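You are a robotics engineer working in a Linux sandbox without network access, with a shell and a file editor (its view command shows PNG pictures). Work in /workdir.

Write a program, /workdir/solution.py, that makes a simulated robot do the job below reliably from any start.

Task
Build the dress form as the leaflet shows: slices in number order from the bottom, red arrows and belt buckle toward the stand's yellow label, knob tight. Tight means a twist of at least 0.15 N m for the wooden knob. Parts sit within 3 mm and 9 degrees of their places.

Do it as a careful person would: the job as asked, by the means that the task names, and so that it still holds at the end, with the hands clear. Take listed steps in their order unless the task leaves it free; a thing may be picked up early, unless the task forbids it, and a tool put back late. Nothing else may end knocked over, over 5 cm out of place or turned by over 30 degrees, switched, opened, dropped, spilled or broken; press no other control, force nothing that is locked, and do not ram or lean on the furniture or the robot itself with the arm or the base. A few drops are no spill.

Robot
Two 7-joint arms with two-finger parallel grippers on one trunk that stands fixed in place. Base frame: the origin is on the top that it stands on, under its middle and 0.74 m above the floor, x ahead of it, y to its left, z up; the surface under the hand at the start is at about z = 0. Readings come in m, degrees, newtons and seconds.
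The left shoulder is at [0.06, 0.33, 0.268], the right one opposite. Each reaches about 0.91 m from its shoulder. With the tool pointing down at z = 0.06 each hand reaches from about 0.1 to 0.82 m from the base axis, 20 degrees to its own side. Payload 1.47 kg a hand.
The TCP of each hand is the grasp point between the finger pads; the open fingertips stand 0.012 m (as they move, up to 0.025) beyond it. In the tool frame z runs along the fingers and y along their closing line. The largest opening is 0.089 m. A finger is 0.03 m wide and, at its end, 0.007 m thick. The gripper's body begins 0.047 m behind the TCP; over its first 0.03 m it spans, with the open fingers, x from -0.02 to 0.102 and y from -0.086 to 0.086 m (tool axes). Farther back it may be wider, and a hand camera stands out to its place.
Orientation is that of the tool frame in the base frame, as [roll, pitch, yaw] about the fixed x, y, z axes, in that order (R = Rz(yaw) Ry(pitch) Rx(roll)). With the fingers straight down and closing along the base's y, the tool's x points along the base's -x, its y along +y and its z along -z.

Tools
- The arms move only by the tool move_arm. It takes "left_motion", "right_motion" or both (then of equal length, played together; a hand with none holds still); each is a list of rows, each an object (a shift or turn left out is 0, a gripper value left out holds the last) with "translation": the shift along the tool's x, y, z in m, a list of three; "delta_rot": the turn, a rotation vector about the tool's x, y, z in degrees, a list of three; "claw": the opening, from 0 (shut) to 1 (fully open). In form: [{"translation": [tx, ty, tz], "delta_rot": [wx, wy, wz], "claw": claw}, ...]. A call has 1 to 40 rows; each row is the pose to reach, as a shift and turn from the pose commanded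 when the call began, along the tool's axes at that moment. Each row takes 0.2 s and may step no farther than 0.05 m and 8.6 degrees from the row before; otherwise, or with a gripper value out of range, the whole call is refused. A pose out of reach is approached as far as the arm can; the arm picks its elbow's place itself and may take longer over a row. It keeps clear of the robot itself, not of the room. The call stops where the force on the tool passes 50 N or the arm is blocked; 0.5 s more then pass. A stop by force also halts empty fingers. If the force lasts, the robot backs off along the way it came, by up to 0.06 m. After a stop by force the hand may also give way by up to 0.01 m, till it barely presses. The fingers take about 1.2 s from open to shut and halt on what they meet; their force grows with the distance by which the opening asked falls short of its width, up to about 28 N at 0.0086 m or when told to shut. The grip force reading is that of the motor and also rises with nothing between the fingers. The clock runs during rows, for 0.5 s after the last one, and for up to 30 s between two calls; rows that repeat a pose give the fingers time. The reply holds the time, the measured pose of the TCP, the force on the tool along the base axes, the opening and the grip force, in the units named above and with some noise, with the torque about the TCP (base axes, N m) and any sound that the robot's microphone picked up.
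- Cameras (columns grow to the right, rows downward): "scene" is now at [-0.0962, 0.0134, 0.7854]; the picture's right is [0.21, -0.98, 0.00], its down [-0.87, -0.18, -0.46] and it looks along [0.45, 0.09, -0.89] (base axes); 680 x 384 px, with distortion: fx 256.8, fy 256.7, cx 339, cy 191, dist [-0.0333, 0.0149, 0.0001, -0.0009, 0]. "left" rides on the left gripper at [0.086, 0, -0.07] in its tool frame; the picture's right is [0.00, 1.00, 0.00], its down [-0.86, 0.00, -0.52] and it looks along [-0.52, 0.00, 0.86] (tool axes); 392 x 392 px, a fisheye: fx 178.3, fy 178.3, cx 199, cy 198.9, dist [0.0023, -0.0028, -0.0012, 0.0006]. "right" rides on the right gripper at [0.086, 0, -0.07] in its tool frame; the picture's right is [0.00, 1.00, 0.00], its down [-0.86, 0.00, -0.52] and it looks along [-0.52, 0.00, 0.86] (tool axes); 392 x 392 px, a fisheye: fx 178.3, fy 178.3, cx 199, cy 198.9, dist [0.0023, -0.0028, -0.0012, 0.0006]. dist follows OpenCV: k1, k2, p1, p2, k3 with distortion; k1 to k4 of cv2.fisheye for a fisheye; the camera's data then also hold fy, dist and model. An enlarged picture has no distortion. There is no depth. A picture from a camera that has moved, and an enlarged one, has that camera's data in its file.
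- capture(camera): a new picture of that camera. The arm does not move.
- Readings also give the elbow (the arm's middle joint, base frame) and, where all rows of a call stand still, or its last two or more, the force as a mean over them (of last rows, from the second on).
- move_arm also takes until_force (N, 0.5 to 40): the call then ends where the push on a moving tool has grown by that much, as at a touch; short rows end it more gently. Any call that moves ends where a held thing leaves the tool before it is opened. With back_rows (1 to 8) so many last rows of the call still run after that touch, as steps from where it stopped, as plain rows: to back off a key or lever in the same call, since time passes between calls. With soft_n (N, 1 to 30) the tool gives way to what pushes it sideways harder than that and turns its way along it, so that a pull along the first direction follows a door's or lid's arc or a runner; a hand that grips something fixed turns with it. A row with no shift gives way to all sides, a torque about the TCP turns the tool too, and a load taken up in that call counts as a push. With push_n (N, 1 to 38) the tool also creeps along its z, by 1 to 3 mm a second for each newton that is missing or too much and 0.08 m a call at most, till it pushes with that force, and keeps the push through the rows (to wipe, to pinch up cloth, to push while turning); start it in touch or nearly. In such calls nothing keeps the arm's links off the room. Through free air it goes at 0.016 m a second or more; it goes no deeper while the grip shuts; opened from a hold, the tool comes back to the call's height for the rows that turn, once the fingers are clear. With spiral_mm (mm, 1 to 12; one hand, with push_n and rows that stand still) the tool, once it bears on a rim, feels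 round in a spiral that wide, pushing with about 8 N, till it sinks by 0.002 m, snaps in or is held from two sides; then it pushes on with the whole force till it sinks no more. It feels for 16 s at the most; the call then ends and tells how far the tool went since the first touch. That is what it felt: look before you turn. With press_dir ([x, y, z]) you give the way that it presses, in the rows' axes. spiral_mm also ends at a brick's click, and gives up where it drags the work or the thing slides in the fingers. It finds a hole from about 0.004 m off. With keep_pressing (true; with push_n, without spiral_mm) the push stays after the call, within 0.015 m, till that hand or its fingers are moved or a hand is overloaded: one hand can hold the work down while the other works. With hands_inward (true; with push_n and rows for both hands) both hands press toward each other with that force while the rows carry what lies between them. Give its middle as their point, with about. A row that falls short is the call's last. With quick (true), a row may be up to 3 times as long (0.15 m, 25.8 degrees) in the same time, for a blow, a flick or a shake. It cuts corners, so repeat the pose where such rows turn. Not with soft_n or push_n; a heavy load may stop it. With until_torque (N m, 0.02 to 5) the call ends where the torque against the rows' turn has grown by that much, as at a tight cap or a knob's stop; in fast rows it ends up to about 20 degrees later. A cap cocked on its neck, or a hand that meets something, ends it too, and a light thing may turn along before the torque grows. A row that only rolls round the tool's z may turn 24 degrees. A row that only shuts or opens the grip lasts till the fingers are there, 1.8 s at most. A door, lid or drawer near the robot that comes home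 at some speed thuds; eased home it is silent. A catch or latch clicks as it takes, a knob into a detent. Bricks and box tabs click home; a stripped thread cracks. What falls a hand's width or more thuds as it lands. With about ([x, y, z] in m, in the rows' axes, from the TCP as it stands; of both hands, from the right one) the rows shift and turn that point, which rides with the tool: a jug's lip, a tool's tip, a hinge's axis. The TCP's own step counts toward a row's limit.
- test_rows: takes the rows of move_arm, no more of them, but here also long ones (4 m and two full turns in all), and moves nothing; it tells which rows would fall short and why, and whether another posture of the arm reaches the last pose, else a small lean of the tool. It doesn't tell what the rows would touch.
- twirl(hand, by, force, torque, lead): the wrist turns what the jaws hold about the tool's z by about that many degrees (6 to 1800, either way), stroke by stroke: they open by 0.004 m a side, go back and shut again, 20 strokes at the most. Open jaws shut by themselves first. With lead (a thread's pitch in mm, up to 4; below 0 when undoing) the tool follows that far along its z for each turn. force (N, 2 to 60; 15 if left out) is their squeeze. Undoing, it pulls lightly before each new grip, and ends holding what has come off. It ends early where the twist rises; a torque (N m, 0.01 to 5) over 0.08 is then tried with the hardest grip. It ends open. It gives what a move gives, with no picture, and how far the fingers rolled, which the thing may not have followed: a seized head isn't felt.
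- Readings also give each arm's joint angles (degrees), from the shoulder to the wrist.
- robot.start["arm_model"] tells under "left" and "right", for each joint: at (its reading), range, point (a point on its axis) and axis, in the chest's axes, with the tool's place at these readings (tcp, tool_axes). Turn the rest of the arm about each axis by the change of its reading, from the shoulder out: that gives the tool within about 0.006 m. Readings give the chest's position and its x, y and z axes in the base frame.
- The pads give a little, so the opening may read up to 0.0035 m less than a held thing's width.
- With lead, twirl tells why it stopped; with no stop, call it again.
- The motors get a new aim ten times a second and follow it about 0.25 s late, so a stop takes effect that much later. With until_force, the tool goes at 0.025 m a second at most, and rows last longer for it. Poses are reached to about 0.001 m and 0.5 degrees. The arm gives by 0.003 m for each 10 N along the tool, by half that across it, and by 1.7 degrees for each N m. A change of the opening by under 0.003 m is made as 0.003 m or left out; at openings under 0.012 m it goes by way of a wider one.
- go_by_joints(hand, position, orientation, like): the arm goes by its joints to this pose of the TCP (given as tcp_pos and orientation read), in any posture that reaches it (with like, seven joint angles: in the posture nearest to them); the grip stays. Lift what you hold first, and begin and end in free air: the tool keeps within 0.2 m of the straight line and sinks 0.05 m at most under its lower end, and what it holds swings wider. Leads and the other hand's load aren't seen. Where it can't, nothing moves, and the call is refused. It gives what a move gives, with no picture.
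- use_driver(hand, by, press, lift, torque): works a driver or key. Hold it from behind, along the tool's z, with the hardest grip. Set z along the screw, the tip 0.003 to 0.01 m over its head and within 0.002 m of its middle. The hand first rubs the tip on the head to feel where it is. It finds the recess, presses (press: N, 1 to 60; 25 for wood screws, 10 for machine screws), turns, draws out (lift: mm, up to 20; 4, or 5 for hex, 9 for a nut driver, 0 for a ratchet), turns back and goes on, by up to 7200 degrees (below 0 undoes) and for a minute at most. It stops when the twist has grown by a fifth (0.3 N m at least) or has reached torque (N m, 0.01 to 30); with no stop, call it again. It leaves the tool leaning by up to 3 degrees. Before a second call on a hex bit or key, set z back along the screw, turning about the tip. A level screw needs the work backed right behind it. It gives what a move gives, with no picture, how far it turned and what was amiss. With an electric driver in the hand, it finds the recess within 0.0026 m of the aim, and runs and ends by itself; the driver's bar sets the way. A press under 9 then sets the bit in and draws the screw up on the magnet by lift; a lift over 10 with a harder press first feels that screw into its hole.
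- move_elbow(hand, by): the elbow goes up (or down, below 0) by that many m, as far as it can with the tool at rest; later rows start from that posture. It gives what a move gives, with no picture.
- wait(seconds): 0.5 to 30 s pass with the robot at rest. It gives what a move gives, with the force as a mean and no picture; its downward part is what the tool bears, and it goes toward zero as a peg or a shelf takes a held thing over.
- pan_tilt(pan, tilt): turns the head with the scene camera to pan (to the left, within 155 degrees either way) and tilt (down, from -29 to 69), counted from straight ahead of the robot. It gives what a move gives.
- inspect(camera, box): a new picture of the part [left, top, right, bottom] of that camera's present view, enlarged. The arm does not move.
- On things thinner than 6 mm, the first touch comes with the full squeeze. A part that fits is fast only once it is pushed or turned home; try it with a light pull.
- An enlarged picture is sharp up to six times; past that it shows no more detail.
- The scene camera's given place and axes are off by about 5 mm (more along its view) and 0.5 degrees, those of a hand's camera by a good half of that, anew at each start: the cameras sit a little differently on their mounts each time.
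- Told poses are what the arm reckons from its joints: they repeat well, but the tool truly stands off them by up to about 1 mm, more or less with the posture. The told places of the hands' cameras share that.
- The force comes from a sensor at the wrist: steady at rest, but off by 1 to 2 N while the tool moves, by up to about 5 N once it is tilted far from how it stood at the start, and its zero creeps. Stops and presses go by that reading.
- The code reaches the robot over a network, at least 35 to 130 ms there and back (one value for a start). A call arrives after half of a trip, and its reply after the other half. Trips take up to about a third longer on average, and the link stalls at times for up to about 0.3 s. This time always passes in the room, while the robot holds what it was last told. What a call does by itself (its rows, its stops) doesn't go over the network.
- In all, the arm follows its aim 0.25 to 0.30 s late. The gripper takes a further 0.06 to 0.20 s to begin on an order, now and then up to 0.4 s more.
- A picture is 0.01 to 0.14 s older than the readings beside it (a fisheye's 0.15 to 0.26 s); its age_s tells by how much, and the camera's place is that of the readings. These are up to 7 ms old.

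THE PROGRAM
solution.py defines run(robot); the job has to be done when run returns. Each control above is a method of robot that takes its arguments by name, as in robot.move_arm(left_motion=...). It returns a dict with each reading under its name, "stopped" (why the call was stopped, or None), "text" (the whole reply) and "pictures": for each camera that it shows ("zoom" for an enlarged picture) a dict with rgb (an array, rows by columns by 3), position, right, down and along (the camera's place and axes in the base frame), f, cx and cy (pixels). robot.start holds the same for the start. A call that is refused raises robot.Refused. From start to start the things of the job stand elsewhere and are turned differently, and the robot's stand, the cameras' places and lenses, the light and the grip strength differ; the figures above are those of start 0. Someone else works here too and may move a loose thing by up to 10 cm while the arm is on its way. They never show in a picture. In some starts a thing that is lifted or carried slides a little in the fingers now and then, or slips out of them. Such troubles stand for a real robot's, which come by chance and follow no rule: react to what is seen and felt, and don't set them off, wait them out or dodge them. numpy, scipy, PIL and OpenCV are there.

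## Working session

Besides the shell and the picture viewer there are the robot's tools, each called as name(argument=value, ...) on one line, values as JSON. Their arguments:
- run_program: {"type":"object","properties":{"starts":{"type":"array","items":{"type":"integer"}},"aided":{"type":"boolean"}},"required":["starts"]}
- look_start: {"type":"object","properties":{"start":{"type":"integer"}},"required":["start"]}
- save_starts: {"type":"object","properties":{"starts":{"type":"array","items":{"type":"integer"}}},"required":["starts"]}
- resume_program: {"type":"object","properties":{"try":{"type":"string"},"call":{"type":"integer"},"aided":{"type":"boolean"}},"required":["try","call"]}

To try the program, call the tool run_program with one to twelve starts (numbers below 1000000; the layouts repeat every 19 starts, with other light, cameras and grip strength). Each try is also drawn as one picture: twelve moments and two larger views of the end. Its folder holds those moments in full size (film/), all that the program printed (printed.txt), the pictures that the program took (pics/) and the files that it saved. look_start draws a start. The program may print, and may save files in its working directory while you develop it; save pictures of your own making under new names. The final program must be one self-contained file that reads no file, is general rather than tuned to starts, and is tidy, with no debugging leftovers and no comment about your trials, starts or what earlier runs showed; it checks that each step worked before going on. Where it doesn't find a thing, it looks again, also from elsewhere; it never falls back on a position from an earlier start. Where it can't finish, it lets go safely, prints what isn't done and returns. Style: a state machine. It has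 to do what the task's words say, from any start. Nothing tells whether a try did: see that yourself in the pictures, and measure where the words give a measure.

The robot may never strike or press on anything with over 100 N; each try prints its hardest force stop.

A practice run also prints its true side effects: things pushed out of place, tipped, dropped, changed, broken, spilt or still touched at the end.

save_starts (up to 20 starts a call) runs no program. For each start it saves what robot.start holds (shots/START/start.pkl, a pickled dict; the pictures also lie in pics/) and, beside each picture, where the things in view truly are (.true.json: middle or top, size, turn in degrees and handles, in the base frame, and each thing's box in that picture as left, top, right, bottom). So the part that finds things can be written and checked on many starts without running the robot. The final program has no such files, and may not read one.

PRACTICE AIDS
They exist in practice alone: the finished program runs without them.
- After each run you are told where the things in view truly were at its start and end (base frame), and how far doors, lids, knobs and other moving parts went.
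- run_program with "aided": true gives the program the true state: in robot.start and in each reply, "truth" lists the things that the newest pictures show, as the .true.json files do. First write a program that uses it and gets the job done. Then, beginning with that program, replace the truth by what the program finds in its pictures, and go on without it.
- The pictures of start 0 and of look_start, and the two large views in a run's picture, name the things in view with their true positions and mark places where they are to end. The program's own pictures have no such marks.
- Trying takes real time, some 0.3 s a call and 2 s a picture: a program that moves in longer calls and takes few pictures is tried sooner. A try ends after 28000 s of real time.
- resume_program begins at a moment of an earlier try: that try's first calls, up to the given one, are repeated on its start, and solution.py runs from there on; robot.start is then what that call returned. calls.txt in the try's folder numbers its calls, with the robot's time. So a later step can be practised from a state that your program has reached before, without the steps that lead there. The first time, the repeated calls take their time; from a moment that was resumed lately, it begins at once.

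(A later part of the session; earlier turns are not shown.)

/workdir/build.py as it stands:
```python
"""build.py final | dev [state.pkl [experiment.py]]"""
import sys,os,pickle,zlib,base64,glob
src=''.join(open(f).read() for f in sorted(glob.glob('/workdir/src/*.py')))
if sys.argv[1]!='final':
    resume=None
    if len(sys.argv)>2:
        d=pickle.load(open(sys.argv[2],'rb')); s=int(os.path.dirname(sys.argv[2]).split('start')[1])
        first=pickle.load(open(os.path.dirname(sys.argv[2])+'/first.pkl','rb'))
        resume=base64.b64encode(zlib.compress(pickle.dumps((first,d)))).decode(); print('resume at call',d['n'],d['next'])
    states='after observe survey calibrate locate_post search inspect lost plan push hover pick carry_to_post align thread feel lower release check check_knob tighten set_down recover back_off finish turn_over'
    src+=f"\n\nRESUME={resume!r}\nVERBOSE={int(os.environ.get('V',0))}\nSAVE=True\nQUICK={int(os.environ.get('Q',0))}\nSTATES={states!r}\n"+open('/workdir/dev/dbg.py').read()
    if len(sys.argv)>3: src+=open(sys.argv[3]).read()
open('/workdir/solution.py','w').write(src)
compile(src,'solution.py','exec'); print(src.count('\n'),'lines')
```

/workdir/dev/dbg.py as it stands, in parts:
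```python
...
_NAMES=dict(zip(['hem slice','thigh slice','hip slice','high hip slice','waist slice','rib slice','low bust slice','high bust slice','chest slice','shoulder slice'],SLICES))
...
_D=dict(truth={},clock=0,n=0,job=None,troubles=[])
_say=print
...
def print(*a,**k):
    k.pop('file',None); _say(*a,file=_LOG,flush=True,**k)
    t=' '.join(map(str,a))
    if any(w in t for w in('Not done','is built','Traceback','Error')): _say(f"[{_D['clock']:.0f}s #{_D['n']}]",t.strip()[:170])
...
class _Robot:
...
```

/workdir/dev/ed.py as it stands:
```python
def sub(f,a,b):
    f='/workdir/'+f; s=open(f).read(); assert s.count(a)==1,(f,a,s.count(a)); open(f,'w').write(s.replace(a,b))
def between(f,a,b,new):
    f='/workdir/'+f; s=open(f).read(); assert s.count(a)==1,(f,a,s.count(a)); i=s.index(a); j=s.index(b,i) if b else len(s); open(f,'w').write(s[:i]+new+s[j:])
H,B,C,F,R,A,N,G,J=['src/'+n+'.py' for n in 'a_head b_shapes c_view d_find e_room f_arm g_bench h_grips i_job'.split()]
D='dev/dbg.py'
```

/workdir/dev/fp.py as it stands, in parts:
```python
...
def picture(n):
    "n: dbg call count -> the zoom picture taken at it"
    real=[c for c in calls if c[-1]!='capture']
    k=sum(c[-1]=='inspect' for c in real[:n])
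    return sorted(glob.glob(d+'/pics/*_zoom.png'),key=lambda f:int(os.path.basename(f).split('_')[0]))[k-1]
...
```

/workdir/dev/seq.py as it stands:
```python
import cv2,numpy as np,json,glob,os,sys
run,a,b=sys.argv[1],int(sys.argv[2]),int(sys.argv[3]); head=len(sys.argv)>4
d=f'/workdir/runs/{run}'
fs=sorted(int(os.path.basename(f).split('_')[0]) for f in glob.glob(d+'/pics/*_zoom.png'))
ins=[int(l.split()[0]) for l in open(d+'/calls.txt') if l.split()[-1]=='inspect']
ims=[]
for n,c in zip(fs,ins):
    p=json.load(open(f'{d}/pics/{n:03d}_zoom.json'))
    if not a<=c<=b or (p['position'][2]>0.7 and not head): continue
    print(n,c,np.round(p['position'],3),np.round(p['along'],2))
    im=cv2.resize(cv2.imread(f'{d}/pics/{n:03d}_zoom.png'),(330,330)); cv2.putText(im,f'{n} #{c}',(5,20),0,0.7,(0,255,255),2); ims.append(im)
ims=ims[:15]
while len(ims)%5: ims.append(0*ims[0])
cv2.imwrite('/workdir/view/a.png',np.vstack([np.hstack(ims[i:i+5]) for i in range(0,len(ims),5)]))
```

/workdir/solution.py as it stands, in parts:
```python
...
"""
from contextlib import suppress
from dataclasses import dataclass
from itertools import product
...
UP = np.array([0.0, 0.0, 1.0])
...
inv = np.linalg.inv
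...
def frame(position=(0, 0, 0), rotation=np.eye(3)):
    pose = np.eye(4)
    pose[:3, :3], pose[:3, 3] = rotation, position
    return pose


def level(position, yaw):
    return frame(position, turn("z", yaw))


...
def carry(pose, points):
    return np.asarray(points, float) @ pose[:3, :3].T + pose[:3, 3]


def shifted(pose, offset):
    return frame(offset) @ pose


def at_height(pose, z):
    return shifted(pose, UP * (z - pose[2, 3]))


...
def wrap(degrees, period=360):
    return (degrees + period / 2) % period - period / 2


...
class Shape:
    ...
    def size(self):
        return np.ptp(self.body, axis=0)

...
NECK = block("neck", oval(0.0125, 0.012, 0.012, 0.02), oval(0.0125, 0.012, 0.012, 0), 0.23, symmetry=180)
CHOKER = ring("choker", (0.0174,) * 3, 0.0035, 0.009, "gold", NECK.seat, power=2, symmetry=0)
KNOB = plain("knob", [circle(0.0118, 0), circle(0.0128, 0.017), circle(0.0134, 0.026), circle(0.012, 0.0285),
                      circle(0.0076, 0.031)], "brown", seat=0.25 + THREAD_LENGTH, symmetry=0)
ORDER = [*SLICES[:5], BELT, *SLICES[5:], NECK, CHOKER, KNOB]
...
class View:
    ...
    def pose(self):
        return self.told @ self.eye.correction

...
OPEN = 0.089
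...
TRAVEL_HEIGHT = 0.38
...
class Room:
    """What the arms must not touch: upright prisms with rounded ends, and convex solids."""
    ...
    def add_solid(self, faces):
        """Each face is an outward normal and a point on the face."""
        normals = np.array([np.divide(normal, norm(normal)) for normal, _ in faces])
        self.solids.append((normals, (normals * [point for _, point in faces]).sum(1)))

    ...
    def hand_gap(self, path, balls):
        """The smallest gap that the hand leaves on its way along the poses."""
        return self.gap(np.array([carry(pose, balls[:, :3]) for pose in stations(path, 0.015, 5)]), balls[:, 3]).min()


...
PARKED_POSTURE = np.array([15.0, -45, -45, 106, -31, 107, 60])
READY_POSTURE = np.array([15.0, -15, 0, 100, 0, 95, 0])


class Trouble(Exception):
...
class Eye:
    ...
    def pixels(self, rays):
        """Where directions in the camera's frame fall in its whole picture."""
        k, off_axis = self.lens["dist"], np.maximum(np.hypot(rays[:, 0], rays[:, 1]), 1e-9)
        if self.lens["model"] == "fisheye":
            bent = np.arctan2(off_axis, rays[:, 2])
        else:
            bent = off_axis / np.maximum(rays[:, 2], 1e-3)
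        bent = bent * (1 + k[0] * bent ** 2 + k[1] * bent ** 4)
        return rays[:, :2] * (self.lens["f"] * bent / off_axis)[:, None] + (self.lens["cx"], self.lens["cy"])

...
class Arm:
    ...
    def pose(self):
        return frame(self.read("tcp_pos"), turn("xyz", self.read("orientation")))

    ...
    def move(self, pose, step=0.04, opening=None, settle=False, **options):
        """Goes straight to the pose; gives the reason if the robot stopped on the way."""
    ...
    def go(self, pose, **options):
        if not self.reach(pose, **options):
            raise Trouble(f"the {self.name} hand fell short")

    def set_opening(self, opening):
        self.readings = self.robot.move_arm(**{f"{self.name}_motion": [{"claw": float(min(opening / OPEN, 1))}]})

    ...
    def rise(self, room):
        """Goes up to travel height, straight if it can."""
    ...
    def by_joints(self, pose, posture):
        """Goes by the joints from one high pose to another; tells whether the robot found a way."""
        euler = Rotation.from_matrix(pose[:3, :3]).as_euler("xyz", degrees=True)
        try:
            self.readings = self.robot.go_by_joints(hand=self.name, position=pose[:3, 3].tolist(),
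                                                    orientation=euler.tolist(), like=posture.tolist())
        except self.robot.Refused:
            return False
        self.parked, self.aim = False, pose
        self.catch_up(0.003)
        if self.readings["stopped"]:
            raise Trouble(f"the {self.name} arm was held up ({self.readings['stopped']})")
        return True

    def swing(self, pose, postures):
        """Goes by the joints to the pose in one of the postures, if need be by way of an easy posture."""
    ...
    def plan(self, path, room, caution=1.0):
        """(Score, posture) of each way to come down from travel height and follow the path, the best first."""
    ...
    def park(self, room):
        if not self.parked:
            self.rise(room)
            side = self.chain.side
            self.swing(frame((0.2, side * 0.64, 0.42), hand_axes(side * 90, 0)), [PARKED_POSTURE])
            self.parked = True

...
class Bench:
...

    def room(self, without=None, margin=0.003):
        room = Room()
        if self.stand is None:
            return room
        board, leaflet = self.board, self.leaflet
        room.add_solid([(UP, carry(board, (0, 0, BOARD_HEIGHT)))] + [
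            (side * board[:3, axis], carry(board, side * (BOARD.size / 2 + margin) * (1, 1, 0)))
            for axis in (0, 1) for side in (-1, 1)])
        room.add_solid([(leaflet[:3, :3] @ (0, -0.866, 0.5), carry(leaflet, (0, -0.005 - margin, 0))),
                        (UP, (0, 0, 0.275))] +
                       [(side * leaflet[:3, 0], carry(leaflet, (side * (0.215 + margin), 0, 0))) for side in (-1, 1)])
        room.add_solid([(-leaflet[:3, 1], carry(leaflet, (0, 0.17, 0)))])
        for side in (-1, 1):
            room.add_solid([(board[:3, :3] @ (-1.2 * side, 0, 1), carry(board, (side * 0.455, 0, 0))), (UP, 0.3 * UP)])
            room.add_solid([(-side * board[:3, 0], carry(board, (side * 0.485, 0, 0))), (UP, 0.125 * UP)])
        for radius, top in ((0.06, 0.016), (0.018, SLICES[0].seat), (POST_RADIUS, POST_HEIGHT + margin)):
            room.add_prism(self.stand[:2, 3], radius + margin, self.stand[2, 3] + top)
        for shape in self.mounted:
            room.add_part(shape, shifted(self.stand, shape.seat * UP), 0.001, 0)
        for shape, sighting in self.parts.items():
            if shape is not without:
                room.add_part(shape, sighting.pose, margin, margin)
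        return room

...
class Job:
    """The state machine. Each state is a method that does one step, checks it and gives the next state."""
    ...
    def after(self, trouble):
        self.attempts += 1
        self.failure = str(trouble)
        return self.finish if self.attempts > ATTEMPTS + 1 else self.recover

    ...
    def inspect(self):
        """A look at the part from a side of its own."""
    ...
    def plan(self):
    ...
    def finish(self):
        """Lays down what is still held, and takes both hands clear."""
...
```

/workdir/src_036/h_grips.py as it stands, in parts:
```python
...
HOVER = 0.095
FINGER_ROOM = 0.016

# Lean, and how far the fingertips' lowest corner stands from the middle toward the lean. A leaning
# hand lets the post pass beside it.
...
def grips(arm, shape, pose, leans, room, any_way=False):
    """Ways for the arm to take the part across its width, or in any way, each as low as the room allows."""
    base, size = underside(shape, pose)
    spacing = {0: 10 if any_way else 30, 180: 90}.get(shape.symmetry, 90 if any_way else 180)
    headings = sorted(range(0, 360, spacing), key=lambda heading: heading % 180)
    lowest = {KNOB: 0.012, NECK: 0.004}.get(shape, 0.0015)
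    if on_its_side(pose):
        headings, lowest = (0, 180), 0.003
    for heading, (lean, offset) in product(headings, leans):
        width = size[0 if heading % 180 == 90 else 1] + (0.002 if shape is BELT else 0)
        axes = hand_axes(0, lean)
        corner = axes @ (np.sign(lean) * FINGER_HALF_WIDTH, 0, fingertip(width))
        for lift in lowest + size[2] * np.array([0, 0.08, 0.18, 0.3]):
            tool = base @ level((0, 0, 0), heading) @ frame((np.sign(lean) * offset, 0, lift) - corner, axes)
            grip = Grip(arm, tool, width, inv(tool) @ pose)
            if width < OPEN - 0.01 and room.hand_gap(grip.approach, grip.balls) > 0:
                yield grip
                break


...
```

```bash
cd /workdir; python - <<'E'
import sys; sys.path.insert(0,'dev')
from ed import *
sub(H,"from contextlib import suppress\n","import warnings\nfrom contextlib import suppress\n")
sub(A,'''        """Where directions in the camera's frame fall in its whole picture."""''','''        """Where directions in the camera's frame fall in its whole picture; on a fisheye's rim if beyond it."""''')
sub(A,"            bent = np.arctan2(off_axis, rays[:, 2])\n","            bent = np.minimum(np.arctan2(off_axis, rays[:, 2]), FISHEYE_RIM)\n")
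sub(A,"READY_POSTURE = np.array([15.0, -15, 0, 100, 0, 95, 0])\n","READY_POSTURE = np.array([15.0, -15, 0, 100, 0, 95, 0])\nFISHEYE_RIM = np.radians(62)\n")
sub(A,'''        euler = Rotation.from_matrix(pose[:3, :3]).as_euler("xyz", degrees=True)
''','''        with warnings.catch_warnings(action="ignore"):  # A level hand has many sets of angles, and any will do.
            euler = Rotation.from_matrix(pose[:3, :3]).as_euler("xyz", degrees=True)
''')
sub(N,'''            room.add_solid([(board[:3, :3] @ (-1.2 * side, 0, 1), carry(board, (side * 0.455, 0, 0))), (UP, 0.3 * UP)])
            room.add_solid([(-side * board[:3, 0], carry(board, (side * 0.485, 0, 0))), (UP, 0.125 * UP)])
''','''            end, outward = carry(board, (side * self.free_length(side), 0, 0)), side * board[:3, 0]
            room.add_solid([(UP - 1.2 * outward, end), (UP, 0.3 * UP)])
            room.add_solid([(-outward, end + 0.03 * outward), (UP, 0.125 * UP)])
''')
sub(N,'''    def room(self, without=None, margin=0.003):
''','''    def free_length(self, side):
        """How far to one side of the board's middle other people's things begin, or the due part has strayed."""
        part = self.parts.get(self.due)
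        strayed = side * carry(inv(self.board), part.place)[0] + part.shape.size[0] / 2 if part else 0
        return np.clip(strayed, 0.455, 0.53)

    def room(self, without=None, margin=0.003):
''')
E
cat > dev/x_stray.py <<'E'


def run(robot):
    """Lays parts at awkward places, then lets the program fetch them."""
    np.set_printoptions(suppress=True,linewidth=200)
    r=_Robot(robot); job=Job(r); _D['job']=job
    for box in ((372,0,392,82),(325,53,345,73),(372,189,392,209)):
        try: r.inspect(camera='left',box=list(box)); _say(box,'ok')
        except r.Refused as e: _say(box,'refused',e)
    def until(state,stop):
        for _ in range(60):
            if state is None or state.__name__ in stop: return state
            try: state=state()
            except (Trouble,ValueError,r.Refused) as t: state=job.after(t)
    def truth(shape):
        t={a['name']:a for a in robot.capture(camera='scene').get('truth') or []}; t=next((t[n] for n,s in _NAMES.items() if s is shape and n in t),None)
        return t and (t['centre'],t.get('tilt'))
    plain=list(ORDER); state=job.survey; until(state,('plan','inspect'))
    by=job.bench.board[1,3]
    for shape,spots in ((NECK,[(0.364,by+0.475),(0.30,by-0.48)]),(KNOB,[(0.30,by+0.465),(0.15,0.27)]),(CHOKER,[(0.40,by+0.49),(0.037,-0.226),(0.165,-0.33)])):
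        ORDER[:]=[shape]+[s for s in plain if s is not shape]; job.attempts=0; job.planner.shunned=[]; job.vain_views=[]
        state=until(job.choose,('carry_to_post','finish'))
        for spot in spots:
            if state is None or state.__name__!='carry_to_post': break
            arm,grip=job.arm,job.grip; free=Room(); done=False
            lay=arm.aim@grip.held
            for yaw in sorted(range(0,360,20),key=lambda y:abs(wrap(y))):
                P=level((*spot,0.035 if abs(spot[1]-by)>0.4 else 0.02),yaw)@frame(rotation=lay[:3,:3])@frame(-shape.middle); T=P@inv(grip.held); path=[shifted(T,0.08*UP),T]
                if free.hand_gap(path,grip.balls)>0 and arm.plan(path,free):
                    try: arm.rise(free); arm.swing(at_height(T,TRAVEL_HEIGHT),[p for _,p in arm.plan(path,free)]); arm.go(path[0]); arm.move(shifted(T,-0.02*UP),step=0.004,until_force=3); done=True
                    except Trouble as t: print('   laying',t)
                    break
            if not done: _say(shape.name,spot,'cannot be laid'); continue
            arm.set_opening(grip.opening); job.holding=False; arm.move(shifted(arm.aim,0.1*UP)); arm.set_opening(OPEN); job.bench.parts.pop(shape,None)
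            job.attempts=1; job.planner.shunned=[]; job.vain_views=[]; arm.park(free); was=truth(shape); print('   LAID',shape.name,was)
            state=until(job.survey,('carry_to_post','finish'))
            _say(shape.name,'laid at',was,'->',state and state.__name__,'attempts',job.attempts,job.failure if job.attempts>1 else '')
        if job.holding: until(job.set_down,('choose','finish'))
    job.finish()
E
Q=1 python build.py dev; cat dev/x_stray.py >> solution.py; python -m py_compile solution.py
```

```text
1914 lines
```

run_program(starts=[68,12], aided=true)

```text
start 68: the program ran to its end; ended at 707 s after 428 calls; force stops 0; side effects: none; picture: runs/037_start68/film.png
truly, at the start (base frame, m): dress form stand middle [0.286, -0.03, 0.138], turned -90.0 degrees; hem slice middle [0.298, -0.155, 0.015], turned -81.0 degrees; thigh slice middle [0.393, 0.094, 0.015], turned -104.0 degrees; hip slice middle [0.299, -0.26, 0.015], turned -85.0 degrees; high hip slice middle [0.228, 0.219, 0.015], turned -78.0 degrees; waist slice middle [0.266, -0.373, 0.015], turned 21.0 degrees; rib slice middle [0.17, 0.067, 0.015], turned -125.0 degrees; low bust slice middle [0.387, -0.259, 0.015], turned -104.0 degrees; high bust slice middle [0.308, 0.237, 0.015], turned -91.0 degrees; chest slice middle [0.389, -0.156, 0.015], turned -72.0 degrees; shoulder slice middle [0.296, 0.095, 0.015], turned -97.0 degrees; miniature belt middle [0.401, 0.21, 0.012], turned -89.0 degrees; neck block middle [0.435, 0.314, 0.016], turned 158.0 degrees; miniature choker middle [0.037, -0.226, 0.005], turned 155.0 degrees; wooden knob middle [0.115, -0.152, 0.016], turned -5.0 degrees; dress form leaflet middle [0.565, 0.007, 0.133], turned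 -87.0 degrees
truly, at the end (base frame, m): dress form stand middle [0.286, -0.03, 0.138], turned -90.0 degrees; hem slice middle [0.298, -0.155, 0.015], turned -81.0 degrees; thigh slice middle [0.393, 0.094, 0.015], turned -104.0 degrees; hip slice middle [0.238, -0.246, 0.015], turned -87.0 degrees; high hip slice middle [0.228, 0.219, 0.015], turned -78.0 degrees; waist slice middle [0.266, -0.373, 0.015], turned 21.0 degrees; rib slice middle [0.17, 0.067, 0.015], turned -125.0 degrees; low bust slice middle [0.387, -0.259, 0.015], turned -104.0 degrees; high bust slice middle [0.308, 0.237, 0.015], turned -91.0 degrees; chest slice middle [0.389, -0.156, 0.015], turned -72.0 degrees; shoulder slice middle [0.296, 0.095, 0.015], turned -97.0 degrees; miniature belt middle [0.401, 0.21, 0.012], turned -89.0 degrees; neck block middle [0.194, -0.147, 0.016], turned -116.0 degrees; miniature choker middle [0.053, -0.137, 0.005], turned -159.0 degrees; wooden knob middle [0.313, 0.356, 0.016], turned -66.0 degrees; yellow wide plug middle [0.16, -0.655, 0.006], turned -90.0 degrees
(372, 0, 392, 82) refused the op, or a key or number that it needs
(325, 53, 345, 73) ok
(372, 189, 392, 209) ok
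neck laid at ([0.363, 0.445, 0.015], 4) -> carry_to_post attempts 2 neck was not where it had been seen
neck (0.3, np.float64(-0.5106272378801694)) cannot be laid
knob laid at ([0.302, 0.435, 0.026], 18) -> carry_to_post attempts 2 knob was not where it had been seen
knob (0.15, 0.27) cannot be laid
choker (0.4, np.float64(0.4593727621198306)) cannot be laid
choker laid at ([0.036, -0.228, 0.005], 0) -> carry_to_post attempts 4 there is no room to take choker
choker (0.165, -0.33) cannot be laid
[708s #416] Not done: choker, slice 1, slice 2, slice 3, slice 4, slice 5, belt, slice 6, slice 7, slice 8, slice 9, slice 10, neck, knob, tightening the knob; no grip brought choker

start 12: the program ran to its end; ended at 780 s after 464 calls; force stops 0; side effects: none; picture: runs/037_start12/film.png
truly, at the start (base frame, m): dress form stand middle [0.286, -0.03, 0.138], turned -90.0 degrees; hem slice middle [0.298, -0.155, 0.015], turned -81.0 degrees; thigh slice middle [0.393, 0.095, 0.015], turned -104.0 degrees; hip slice middle [0.299, -0.26, 0.015], turned -85.0 degrees; high hip slice middle [0.192, 0.126, 0.015], turned 162.0 degrees; waist slice middle [0.148, -0.144, 0.014], turned -31.0 degrees; rib slice middle [0.146, 0.012, 0.013], turned -44.0 degrees; low bust slice middle [0.387, -0.259, 0.015], turned -104.0 degrees; high bust slice middle [0.292, 0.2, 0.015], turned -85.0 degrees; chest slice middle [0.389, -0.155, 0.015], turned -72.0 degrees; shoulder slice middle [0.296, 0.095, 0.015], turned -97.0 degrees; miniature belt middle [0.295, 0.325, 0.011], turned 145.0 degrees; neck block middle [0.418, 0.287, 0.016], turned -25.0 degrees; miniature choker middle [0.364, -0.348, 0.011], turned 34.0 degrees; wooden knob middle [0.212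, -0.366, 0.022], turned 49.0 degrees; dress form leaflet middle [0.554, 0.023, 0.133], turned -92.0 degrees
truly, at the end (base frame, m): dress form stand middle [0.286, -0.03, 0.138], turned -90.0 degrees; hem slice middle [0.216, -0.161, 0.015], turned -82.0 degrees; thigh slice middle [0.393, 0.095, 0.015], turned -104.0 degrees; hip slice middle [0.299, -0.26, 0.015], turned -85.0 degrees; high hip slice middle [0.192, 0.126, 0.015], turned 162.0 degrees; waist slice middle [0.148, -0.144, 0.014], turned -31.0 degrees; rib slice middle [0.146, 0.012, 0.013], turned -44.0 degrees; low bust slice middle [0.387, -0.259, 0.015], turned -104.0 degrees; high bust slice middle [0.292, 0.2, 0.015], turned -85.0 degrees; chest slice middle [0.389, -0.155, 0.015], turned -72.0 degrees; shoulder slice middle [0.296, 0.095, 0.015], turned -97.0 degrees; miniature belt middle [0.295, 0.325, 0.011], turned 145.0 degrees; neck block middle [0.376, 0.456, 0.017], turned -93.0 degrees; miniature choker middle [0.195, 0.222, 0.011], turned 43.0 degrees; wooden knob middle [0.19, -0.318, 0.022], turned 49.0 degrees; yellow wide plug middle [0.161, -0.655, 0.006], turned -90.0 degrees
(372, 0, 392, 82) refused the op, or a key or number that it needs
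(325, 53, 345, 73) ok
(372, 189, 392, 209) ok
neck laid at ([0.376, 0.456, 0.017], 85) -> finish attempts 17 neck is not on the stand
knob (0.3, np.float64(0.4458056471801937)) cannot be laid
knob (0.15, 0.27) cannot be laid
choker (0.4, np.float64(0.4708056471801937)) cannot be laid
choker (0.037, -0.226) cannot be laid
choker (0.165, -0.33) cannot be laid
[780s #458] Not done: choker, slice 1, slice 2, slice 3, slice 4, slice 5, belt, slice 6, slice 7, slice 8, slice 9, slice 10, neck, knob, tightening the knob; no grip brought choker
```

```bash
cd /workdir; grep -n "LAID\|choker" runs/037_start68/log.txt | grep -v "^.*     choker q" | cut -c1-190 | head -50; echo ------; awk '/LAID choker/{f=1} f' runs/037_start68/log.txt | grep -v "^     " | cut -c1-200 | head -70
```

```text
57:   LAID neck ([0.363, 0.445, 0.015], 4)
119:   LAID knob ([0.302, 0.435, 0.026], 18)
189:[355s #240] inspect choker a0
191:[364s #243] plan choker a0
193:[364s #243] hover choker a0
195:[372s #247] plan choker a0
197:[372s #247] hover choker a0
200:[376s #249] pick choker a0
203:   TROUBLE the fingers did not close on choker as they should 
205:[384s #253] recover choker a1
206:[389s #257] inspect choker a1
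208:[396s #262] plan choker a1
209:[396s #262] push choker a1
210:   TROUBLE there is no room to take choker 
212:[396s #262] recover choker a2
213:[415s #266] inspect choker a2
215:[421s #270] plan choker a2
216:[421s #270] push choker a2
217:   TROUBLE there is no room to take choker 
219:[421s #270] recover choker a3
220:[440s #274] inspect choker a3
222:[441s #276] plan choker a3
223:[441s #276] push choker a3
224:   TROUBLE there is no room to take choker 
226:[441s #276] recover choker a4
227:[460s #279] survey choker a4
243:[465s #292] inspect choker a4
245:[473s #295] plan choker a4
247:[473s #295] hover choker a4
249:[481s #299] plan choker a4
251:[481s #299] hover choker a4
254:[492s #305] pick choker a4
259:   LAID choker ([0.036, -0.228, 0.005], 0)
260:[521s #320] survey choker a1
276:[522s #331] inspect choker a1
278:[531s #334] plan choker a1
280:[531s #334] hover choker a1
282:[539s #338] plan choker a1
284:[539s #338] hover choker a1
287:[547s #342] pick choker a1
294:[555s #347] recover choker a2
295:[562s #351] survey choker a2
311:[567s #364] inspect choker a2
313:[577s #367] plan choker a2
314:[577s #367] push choker a2
315:   TROUBLE there is no room to take choker 
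317:[577s #367] recover choker a3
318:[610s #371] inspect choker a3
320:[617s #375] plan choker a3
321:[617s #375] push choker a3
------
   LAID choker ([0.036, -0.228, 0.005], 0)
[521s #320] survey choker a1
[522s #331] inspect choker a1
   #334 observe True q0.91 [  35.9 -227.7   -0.4] y-2.2 t0.0 ERR [-0.1  0.3 -0.9] y0 t0
[531s #334] plan choker a1
   grip right lean 38 head 58
[531s #334] hover choker a1
   #338 observe True q0.73 [  35.4 -228.5    0. ] y-2.5 t0.0 ERR [-0.6 -0.5 -0.5] y0 t0
[539s #338] plan choker a1
   grip right lean 45 head 66
[539s #338] hover choker a1
   #342 observe True q0.74 [  35.2 -228.6   -0.4] y-3.5 t0.0 ERR [-0.8 -0.6 -0.9] y-0 t0
   final [  35.1 -229.    -0.5] y-4.0 t0.0 q0.74 ERR [-0.9 -1.  -1. ] y-0 t0
[547s #342] pick choker a1
   #344 move_arm right {'until_force': 8} F[-0.6, -0.4, -0.7] T[-0.04, -0.01, 0.04] w0.0504  
   #345 move_arm right {'until_force': 6} F[-0.6, -0.2, -0.7] T[-0.05, -0.02, 0.05] w0.0504  
   #347 move_arm right {} F[-0.4, -0.2, -0.8] T[-0.06, 0.01, 0.01] w0.0 load [  35.2 -230.3   16.3] y-3.8 t0.0 stopped in row 2 (right hand): the held thing left the tool;
   TROUBLE the right hand was stopped (stopped in row 2 (right hand): the held thing left the tool; the commanded pose is now the measured one) 
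[555s #347] recover choker a2
[562s #351] survey choker a2
[567s #364] inspect choker a2
   #367 observe True q0.88 [  30.7 -238.2   -0.5] y-3.3 t0.0 ERR [-0.3 -0.2 -1. ] y0 t0
[577s #367] plan choker a2
[577s #367] push choker a2
   TROUBLE there is no room to take choker 
[577s #367] recover choker a3
[610s #371] inspect choker a3
   #375 observe True q0.87 [  31.  -238.5   -0.5] y2.9 t0.0 ERR [ 0.  -0.5 -1. ] y-0 t0
[617s #375] plan choker a3
[617s #375] push choker a3
   TROUBLE there is no room to take choker 
[617s #375] recover choker a4
[650s #378] survey choker a4
[656s #391] inspect choker a4
   #394 observe True q0.88 [  30.6 -238.    -0.1] y-5.5 t0.0 ERR [-0.4 -0.  -0.6] y0 t0
[666s #394] plan choker a4
   grip right lean 45 head 74
[666s #394] hover choker a4
   #398 observe True q0.76 [  30.4 -238.9   -0. ] y-2.9 t0.0 ERR [-0.6 -0.9 -0.5] y-0 t0
   final [  30.4 -238.2    0.1] y-3.9 t0.0 q0.76 ERR [-0.6 -0.2 -0.4] y-0 t0
[675s #398] pick choker a4
   #400 move_arm right {'until_force': 8} F[-1.2, -0.6, -1.0] T[-0.04, -0.09, 0.11] w0.0509  
   #401 move_arm right {'until_force': 6} F[-1.4, -0.8, -0.9] T[-0.01, -0.12, 0.13] w0.0509  
   width 0.0307 expected 0.0348
   #405 move_arm right {} F[-0.8, -0.7, -1.5] T[-0.07, -0.03, 0.06] w0.0 load [  29.4 -239.5  171. ] y-5.5 t0.2 stopped in row 4 (right hand): the held thing left the tool;
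   laying the right hand was stopped (stopped in row 4 (right hand): the held thing left the tool; the commanded pose is now the measured one)
[687s #405] set_down choker a4
   #410 move_arm right {'until_force': 4} F[-0.3, -0.2, -0.1] T[0.02, -0.01, 0.0] w0.0 load [ 195.7 -329.3    3.7] y-60.3 t0.2 stopped in row 10 (right hand): the force on the tool change
   laid [ 195.8 -330.1    6. ] y-60.3 t0.0
[702s #414] finish choker a5
Not done: choker, slice 1, slice 2, slice 3, slice 4, slice 5, belt, slice 6, slice 7, slice 8, slice 9, slice 10, neck, knob, tightening the knob; no grip brought choker onto the post.
```

```bash
cd /workdir; awk '/LAID neck/{f=1} f' runs/037_start12/log.txt | grep -v "^     slice\|^     belt\|^     knob\|^     choker" | cut -c1-200 | head -50
```

```text
   LAID neck ([0.376, 0.456, 0.017], 85)
[157s #89] survey neck a1
     stand [285.7 -30.2   6. ] y-89.9 t0.0 missing ['neck']
[158s #100] search neck a1
[274s #156] check neck a4
   #157 find_on_post neck q0.00 [285.7 -30.2 236. ] y-89.9 t0.0 moved [0. 0. 0.] [0. 0. 0.] ERR [ -90.3 -486.2  229. ] y3 t85
   #158 find_on_post neck q0.03 [285.8 -30.3 253.8] y-89.9 t0.0 moved [ 0.2  0.1 -0.2] [-0. -0.  0.] ERR [ -90.2 -486.3  246.8] y3 t85
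   #162 find_on_post neck q0.12 [285.4 -29.5 235.6] y-89.9 t0.0 moved [-0.6 -0.3 -0.4] [ 0.  -0.   0.1] ERR [ -90.6 -485.5  228.6] y3 t85
   #163 find_on_post neck q0.13 [286.4 -30.4 253.9] y-89.5 t0.0 moved [ 0.3  0.7 -0.1] [-0.   0.   0.5] ERR [ -89.6 -486.4  246.9] y4 t85
   #165 find_on_post neck q0.12 [285.  -30.5 236.4] y-90.3 t0.0 moved [ 0.3 -0.7  0.4] [ 0.   0.  -0.4] ERR [ -91.  -486.5  229.4] y3 t85
   #166 find_on_post neck q0.03 [286.8 -30.2 253.2] y-89.5 t0.0 moved [ 0.   1.1 -0.8] [-0.   0.   0.4] ERR [ -89.2 -486.2  246.2] y3 t85
   TROUBLE neck is not on the stand 
      at [283.9 -32.8 313.3] y64.8 t175.1 [ 38.7 -25.4  11.2 128.1   6.2  72.3 167.3]
[288s #167] recover neck a5
[291s #170] survey neck a5
     stand [285.7 -30.2   6. ] y-89.9 t0.0 missing ['neck']
[296s #183] search neck a5
[411s #239] check neck a8
   #240 find_on_post neck q0.00 [285.7 -30.2 236. ] y-89.9 t0.0 moved [0. 0. 0.] [0. 0. 0.] ERR [ -90.3 -486.2  229. ] y3 t85
   #241 find_on_post neck q0.02 [285.7 -30.  253.8] y-89.7 t0.0 moved [-0.1 -0.  -0.2] [-0.  -0.   0.2] ERR [ -90.3 -486.   246.8] y3 t85
   #245 find_on_post neck q0.13 [286.3 -30.4 235.8] y-89.3 t0.0 moved [ 0.2  0.6 -0.2] [0.  0.  0.6] ERR [ -89.7 -486.4  228.8] y4 t85
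   #246 find_on_post neck q0.12 [287.2 -31.3 254. ] y-89.4 t0.0 moved [1.2 1.5 0. ] [-0.   0.   0.5] ERR [ -88.8 -487.3  247. ] y4 t85
   #248 find_on_post neck q0.13 [284.6 -31.3 236.1] y-89.5 t0.0 moved [ 1.1 -1.1  0.1] [0.  0.  0.4] ERR [ -91.4 -487.3  229.1] y4 t85
   #249 find_on_post neck q0.03 [286.7 -30.2 253.3] y-89.0 t0.0 moved [ 0.   0.9 -0.7] [-0.   0.   0.9] ERR [ -89.3 -486.2  246.3] y4 t85
   TROUBLE neck is not on the stand 
      at [284.3 -31.9 312.9] y59.9 t175.1 [ 38.3 -25.3  11.7 128.    6.2  72.1 167.6]
[425s #250] recover neck a9
[428s #253] survey neck a9
     stand [285.7 -30.2   6. ] y-89.9 t0.0 missing ['neck']
[433s #266] search neck a9
[550s #322] check neck a12
   #323 find_on_post neck q0.00 [285.7 -30.2 236. ] y-89.9 t0.0 moved [0. 0. 0.] [0. 0. 0.] ERR [ -90.3 -486.2  229. ] y3 t85
   #324 find_on_post neck q0.02 [285.7 -30.3 254. ] y-89.9 t0.0 moved [0.1 0.  0. ] [-0.   0.   0.1] ERR [ -90.3 -486.3  247. ] y3 t85
   #328 find_on_post neck q0.13 [285.8 -29.8 235.4] y-89.5 t0.0 moved [-0.3  0.1 -0.6] [ 0.  -0.   0.4] ERR [ -90.2 -485.8  228.4] y3 t85
   #329 find_on_post neck q0.12 [286.9 -31.  254. ] y-89.6 t0.0 moved [ 0.9  1.2 -0. ] [-0.   0.   0.4] ERR [ -89.1 -487.1  247. ] y3 t85
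   #331 find_on_post neck q0.15 [284.8 -29.8 236.7] y-89.5 t0.0 moved [-0.3 -0.9  0.7] [ 0.  -0.   0.4] ERR [ -91.2 -485.8  229.7] y3 t85
   #332 find_on_post neck q0.02 [286.5 -30.2 253.4] y-89.7 t0.0 moved [ 0.   0.8 -0.6] [-0.   0.   0.3] ERR [ -89.5 -486.2  246.4] y3 t85
   TROUBLE neck is not on the stand 
      at [283.8 -32.5 313.3] y64.5 t175.0 [ 38.5 -25.5  11.4 128.1   6.3  72.1 167.5]
[564s #333] recover neck a13
[567s #336] survey neck a13
     stand [285.7 -30.2   6. ] y-89.9 t0.0 missing ['neck']
[572s #349] search neck a13
[687s #405] check neck a16
   #406 find_on_post neck q0.00 [285.7 -30.2 236. ] y-89.9 t0.0 moved [0. 0. 0.] [0. 0. 0.] ERR [ -90.3 -486.2  229. ] y3 t85
   #407 find_on_post neck q0.04 [285.7 -30.2 254. ] y-89.9 t0.0 moved [ 0.1  0.  -0. ] [-0.  -0.   0.1] ERR [ -90.3 -486.2  247. ] y3 t85
   #411 find_on_post neck q0.13 [286.  -30.5 235.9] y-89.8 t0.0 moved [ 0.3  0.3 -0.1] [0.  0.  0.2] ERR [ -90.  -486.5  228.9] y3 t85
   #412 find_on_post neck q0.12 [287.  -31.2 254.1] y-89.7 t0.0 moved [1.  1.3 0.1] [-0.   0.   0.2] ERR [ -89.  -487.2  247.1] y3 t85
   #414 find_on_post neck q0.10 [284.9 -31.  236.2] y-89.3 t0.0 moved [ 0.8 -0.8  0.2] [0.  0.  0.6] ERR [ -91.1 -487.   229.2] y4 t85
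   #415 find_on_post neck q0.03 [286.8 -30.2 253.2] y-89.2 t0.0 moved [ 0.   1.1 -0.8] [-0.   0.   0.7] ERR [ -89.2 -486.2  246.2] y4 t85
```

```bash
cd /workdir; sed -n '189,212p;243,258p' runs/037_start68/log.txt | cut -c1-210; python dev/seq.py 037_start68 240 400
```

```text
[355s #240] inspect choker a0
   #243 observe True q0.92 [  36.8 -225.7   -0.4] y-0.6 t0.0 ERR [-0.2  0.3 -0.9] y-0 t0
[364s #243] plan choker a0
   grip right lean 38 head 59
[364s #243] hover choker a0
   #247 observe True q0.73 [  36.  -226.3   -0.3] y-1.3 t0.0 ERR [-1.  -0.3 -0.8] y-0 t0
[372s #247] plan choker a0
   grip right lean 45 head 47
[372s #247] hover choker a0
   #249 observe True q0.73 [  35.6 -226.4   -0.3] y-1.6 t0.0 ERR [-1.4 -0.4 -0.8] y0 t0
   final [  36.3 -225.7    0.4] y5.2 t0.0 q0.72 ERR [-0.7  0.3 -0.1] y0 t0
[376s #249] pick choker a0
   #251 move_arm right {'until_force': 8} F[-0.5, -0.3, -0.2] T[0.01, -0.01, 0.02] w0.0509  
   #252 move_arm right {'until_force': 6} F[-0.5, -0.3, -0.5] T[0.0, 0.0, 0.0] w0.0509  
   TROUBLE the fingers did not close on choker as they should 
      at [  47.2 -214.8   33.4] y-132.9 t135.1 [ 42.9  -4.2  26.5 165.9  19.3  62.3   5.9]
[384s #253] recover choker a1
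[389s #257] inspect choker a1
   #262 observe True q0.74 [  26.1 -234.2   -0. ] y-5.0 t0.0 ERR [-0.9  0.8 -0.5] y0 t0
[396s #262] plan choker a1
[396s #262] push choker a1
   TROUBLE there is no room to take choker 
      at [  68.3 -168.9   95.4] y-120.5 t155.0 [ 40.9 -36.9  39.3 165.6  27.4  73.6  -5.5]
[396s #262] recover choker a2
[465s #292] inspect choker a4
   #295 observe True q0.86 [  26.5 -234.4   -0.4] y-7.9 t0.0 ERR [-0.5  0.6 -0.9] y-0 t0
[473s #295] plan choker a4
   grip right lean 35 head 82
[473s #295] hover choker a4
   #299 observe True q0.75 [  26.5 -234.9    0. ] y-7.9 t0.0 ERR [-0.5  0.1 -0.5] y0 t0
[481s #299] plan choker a4
   grip right lean 45 head 71
[481s #299] hover choker a4
   #305 observe True q0.77 [  26.  -235.1   -0.3] y-7.6 t0.0 ERR [-1.  -0.1 -0.8] y-0 t0
   final [  26.5 -234.4    0.4] y-9.5 t0.0 q0.75 ERR [-0.5  0.6 -0.1] y0 t0
[492s #305] pick choker a4
   #307 move_arm right {'until_force': 8} F[-0.8, -0.3, -0.7] T[-0.04, -0.04, 0.06] w0.0509  
   #308 move_arm right {'until_force': 6} F[-0.7, -0.2, -0.5] T[-0.04, -0.05, 0.05] w0.0509  
   width 0.0307 expected 0.0348
   #315 move_arm right {'until_force': 3} F[-0.4, -0.2, -0.1] T[-0.03, -0.01, 0.03] w0.0307 load [  36.9 -226.2    0.6] y-9.4 t0.1 stopped in row 26 (right hand): the force on the tool change
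280 246 [-0.113 -0.138  0.125] [ 0.72 -0.42 -0.56]
284 250 [ 0.098 -0.12   0.127] [-0.48 -0.8  -0.36]
286 252 [ 0.122 -0.134  0.116] [-0.66 -0.71 -0.24]
296 261 [ 0.121 -0.134  0.129] [-0.67 -0.71 -0.24]
301 266 [ 0.122 -0.074  0.123] [-0.42 -0.72 -0.56]
306 271 [ 0.122 -0.074  0.167] [-0.42 -0.72 -0.56]
310 275 [ 0.111 -0.084  0.122] [-0.42 -0.72 -0.56]
315 280 [ 0.111 -0.084  0.167] [-0.42 -0.72 -0.56]
317 282 [ 0.111 -0.085  0.122] [-0.42 -0.72 -0.56]
337 302 [-0.124 -0.147  0.125] [ 0.72 -0.42 -0.56]
342 306 [ 0.043 -0.114  0.132] [-0.13 -0.91 -0.4 ]
348 312 [ 0.068 -0.116  0.113] [-0.32 -0.92 -0.24]
379 342 [-0.114 -0.14   0.124] [ 0.72 -0.42 -0.56]
383 346 [ 0.1   -0.124  0.127] [-0.5  -0.79 -0.36]
387 350 [ 0.085 -0.113  0.112] [-0.39 -0.89 -0.24]
414 376 [-0.121 -0.151  0.125] [ 0.72 -0.41 -0.56]
419 381 [-0.121 -0.151  0.167] [ 0.72 -0.41 -0.56]
423 385 [-0.12  -0.153  0.122] [ 0.72 -0.41 -0.56]
```

View /workdir/view/a.png

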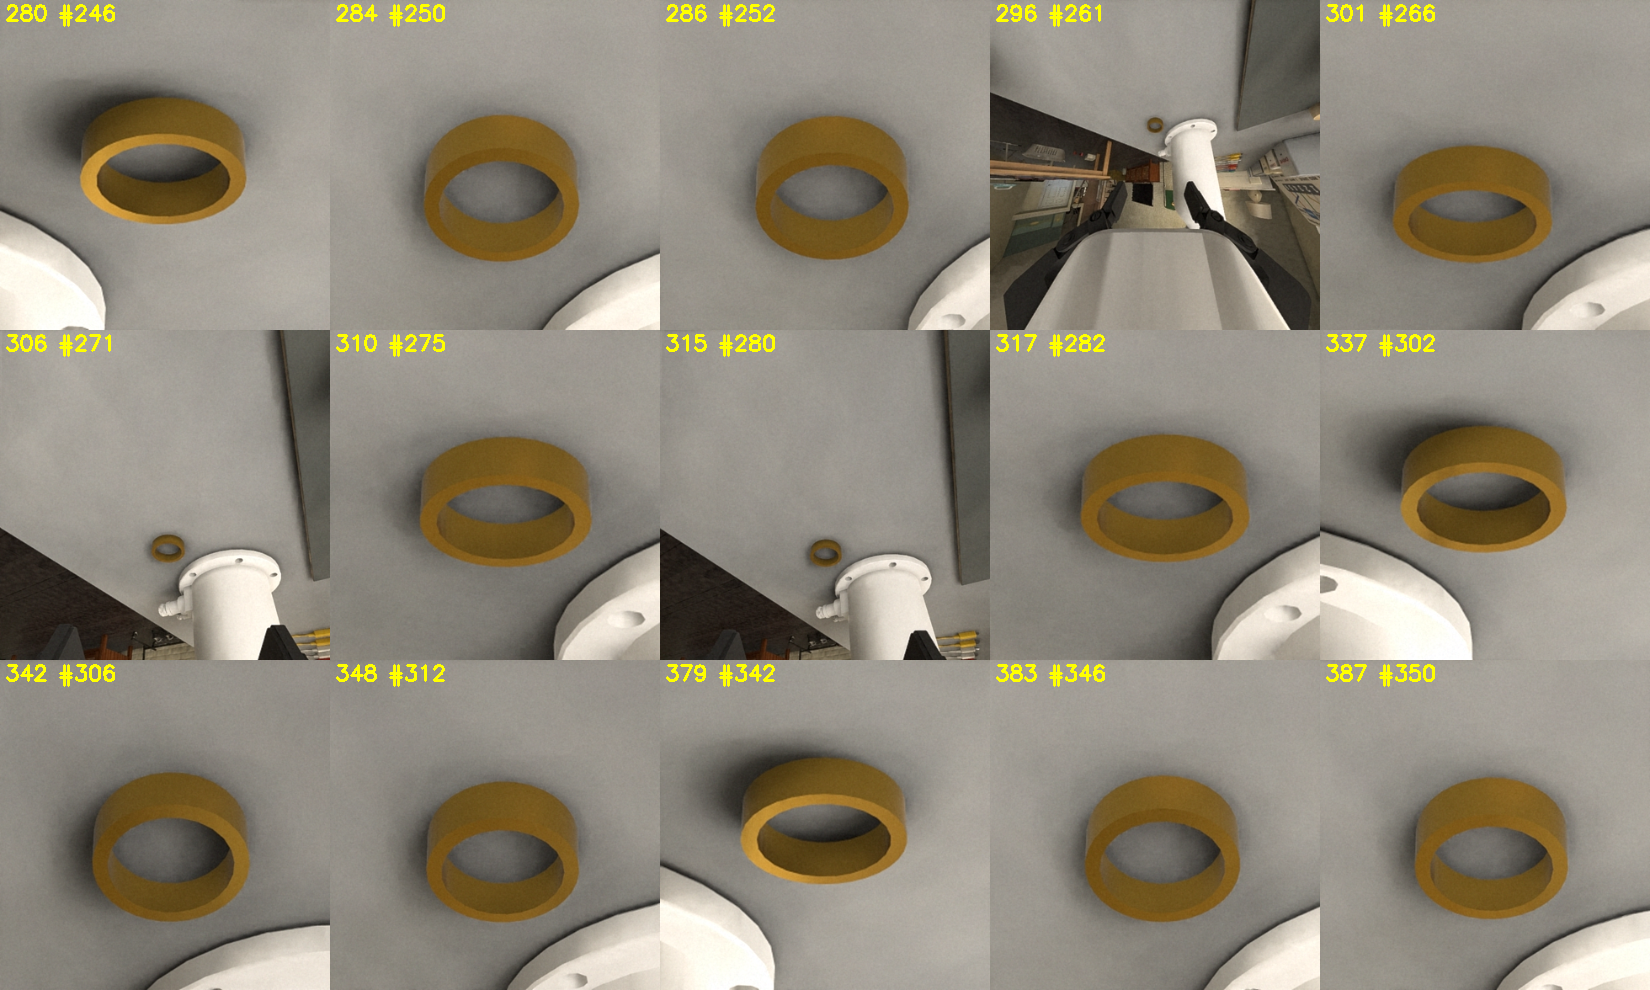

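```bash
cd /workdir; python - <<'E'
import sys; sys.path.insert(0,'dev')
from ed import *
sub(G,'''            tool = base @ level((0, 0, 0), heading) @ frame((np.sign(lean) * offset, 0, lift) - corner, axes)
''','''            aside = lean and np.sign(lean) * min(offset, (size[2] - lift - OVERLAP) / np.tan(np.radians(abs(lean))))
            tool = base @ level((0, 0, 0), heading) @ frame((aside, 0, lift) - corner, axes)
''')
sub(G,"FINGER_ROOM = 0.016\n","FINGER_ROOM = 0.016\nOVERLAP = 0.004  # The fingers cover at least this much of a part's height where it is widest.\n")
E
sed -n 1,75p src/h_grips.py | grep -n "OVERLAP" ; cd dev; export OMP_NUM_THREADS=1 OPENBLAS_NUM_THREADS=1; python p5.py 0:12 11 | tr '\n' ';'; echo; time python p5.py 0:3 | grep -E '[!PXfg>]|FAIL' | tr '\n' ';'
```

```text
5:OVERLAP = 0.004  # The fingers cover at least this much of a part's height where it is widest.
68:            aside = lean and np.sign(lean) * min(offset, (size[2] - lift - OVERLAP) / np.tan(np.radians(abs(lean))))
11/0 4s ;11/1 5s ;11/2 4s ;11/3 4s ;11/4 4s ;11/5 4s ;11/6 4s ;11/7 4s ;11/8 6s ;11/9 4s ;11/10 4s ;11/11 4s ;
0/0 7s 5:>25;0/1 7s 5:>25;0/2 7s 5:>25;1/2 6s 6:>0;2/0 8s belt:>0  8:>0;2/1 9s belt:>0  8:>0;2/2 9s belt:>0  8:>0;3/0 7s 6:>0;3/1 7s 6:>0;3/2 7s 6:>0;4/0 7s 6:>0;4/1 7s 6:>0;4/2 7s 6:>0;6/0 8s 5:>0;6/1 8s 5:>0;6/2 7s 5:>0;7/0 6s 8:g;7/1 7s belt:g>0;7/2 6s belt:>0;10/0 12s 1:>0  6:>0;10/1 13s 1:>0  6:>0;10/2 13s 1:>0  6:>0;13/0 5s 4:>0;13/1 5s 4:>0;13/2 5s 4:>0;14/0 6s 6:>0;15/0 6s 5:>0  7:>0;15/1 6s 5:>0  7:>0;15/2 6s 5:>0  7:>0;18/0 7s 5:>45;18/1 8s 5:>45;18/2 7s 5:>45;
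real	3m6.692s
user	6m4.965s
sys	0m0.939s
```

```bash
cd /workdir; python dev/seq.py 037_start12 100 160 | head -12
```

```text
126 103 [ 0.394 -0.174  0.22 ] [ 0.    0.59 -0.81]
130 107 [0.282 0.495 0.219] [-0.29 -0.51 -0.81]
137 112 [ 0.2   -0.553  0.22 ] [ 0.    0.59 -0.81]
142 117 [0.281 0.286 0.22 ] [-0.29 -0.51 -0.81]
148 122 [ 0.203 -0.283  0.253] [-0.    0.36 -0.93]
153 126 [0.405 0.514 0.219] [-0.   -0.59 -0.81]
157 130 [ 0.401 -0.554  0.22 ] [ 0.    0.59 -0.81]
162 134 [0.404 0.303 0.22 ] [ 0.   -0.59 -0.81]
167 138 [ 0.403 -0.344  0.221] [ 0.    0.59 -0.81]
171 142 [0.269 0.492 0.182] [-0.72 -0.41 -0.56]
177 147 [ 0.042 -0.582  0.26 ] [-0.    0.59 -0.81]
182 152 [-0.088  0.076  0.22 ] [ 0.51  0.3  -0.81]
```

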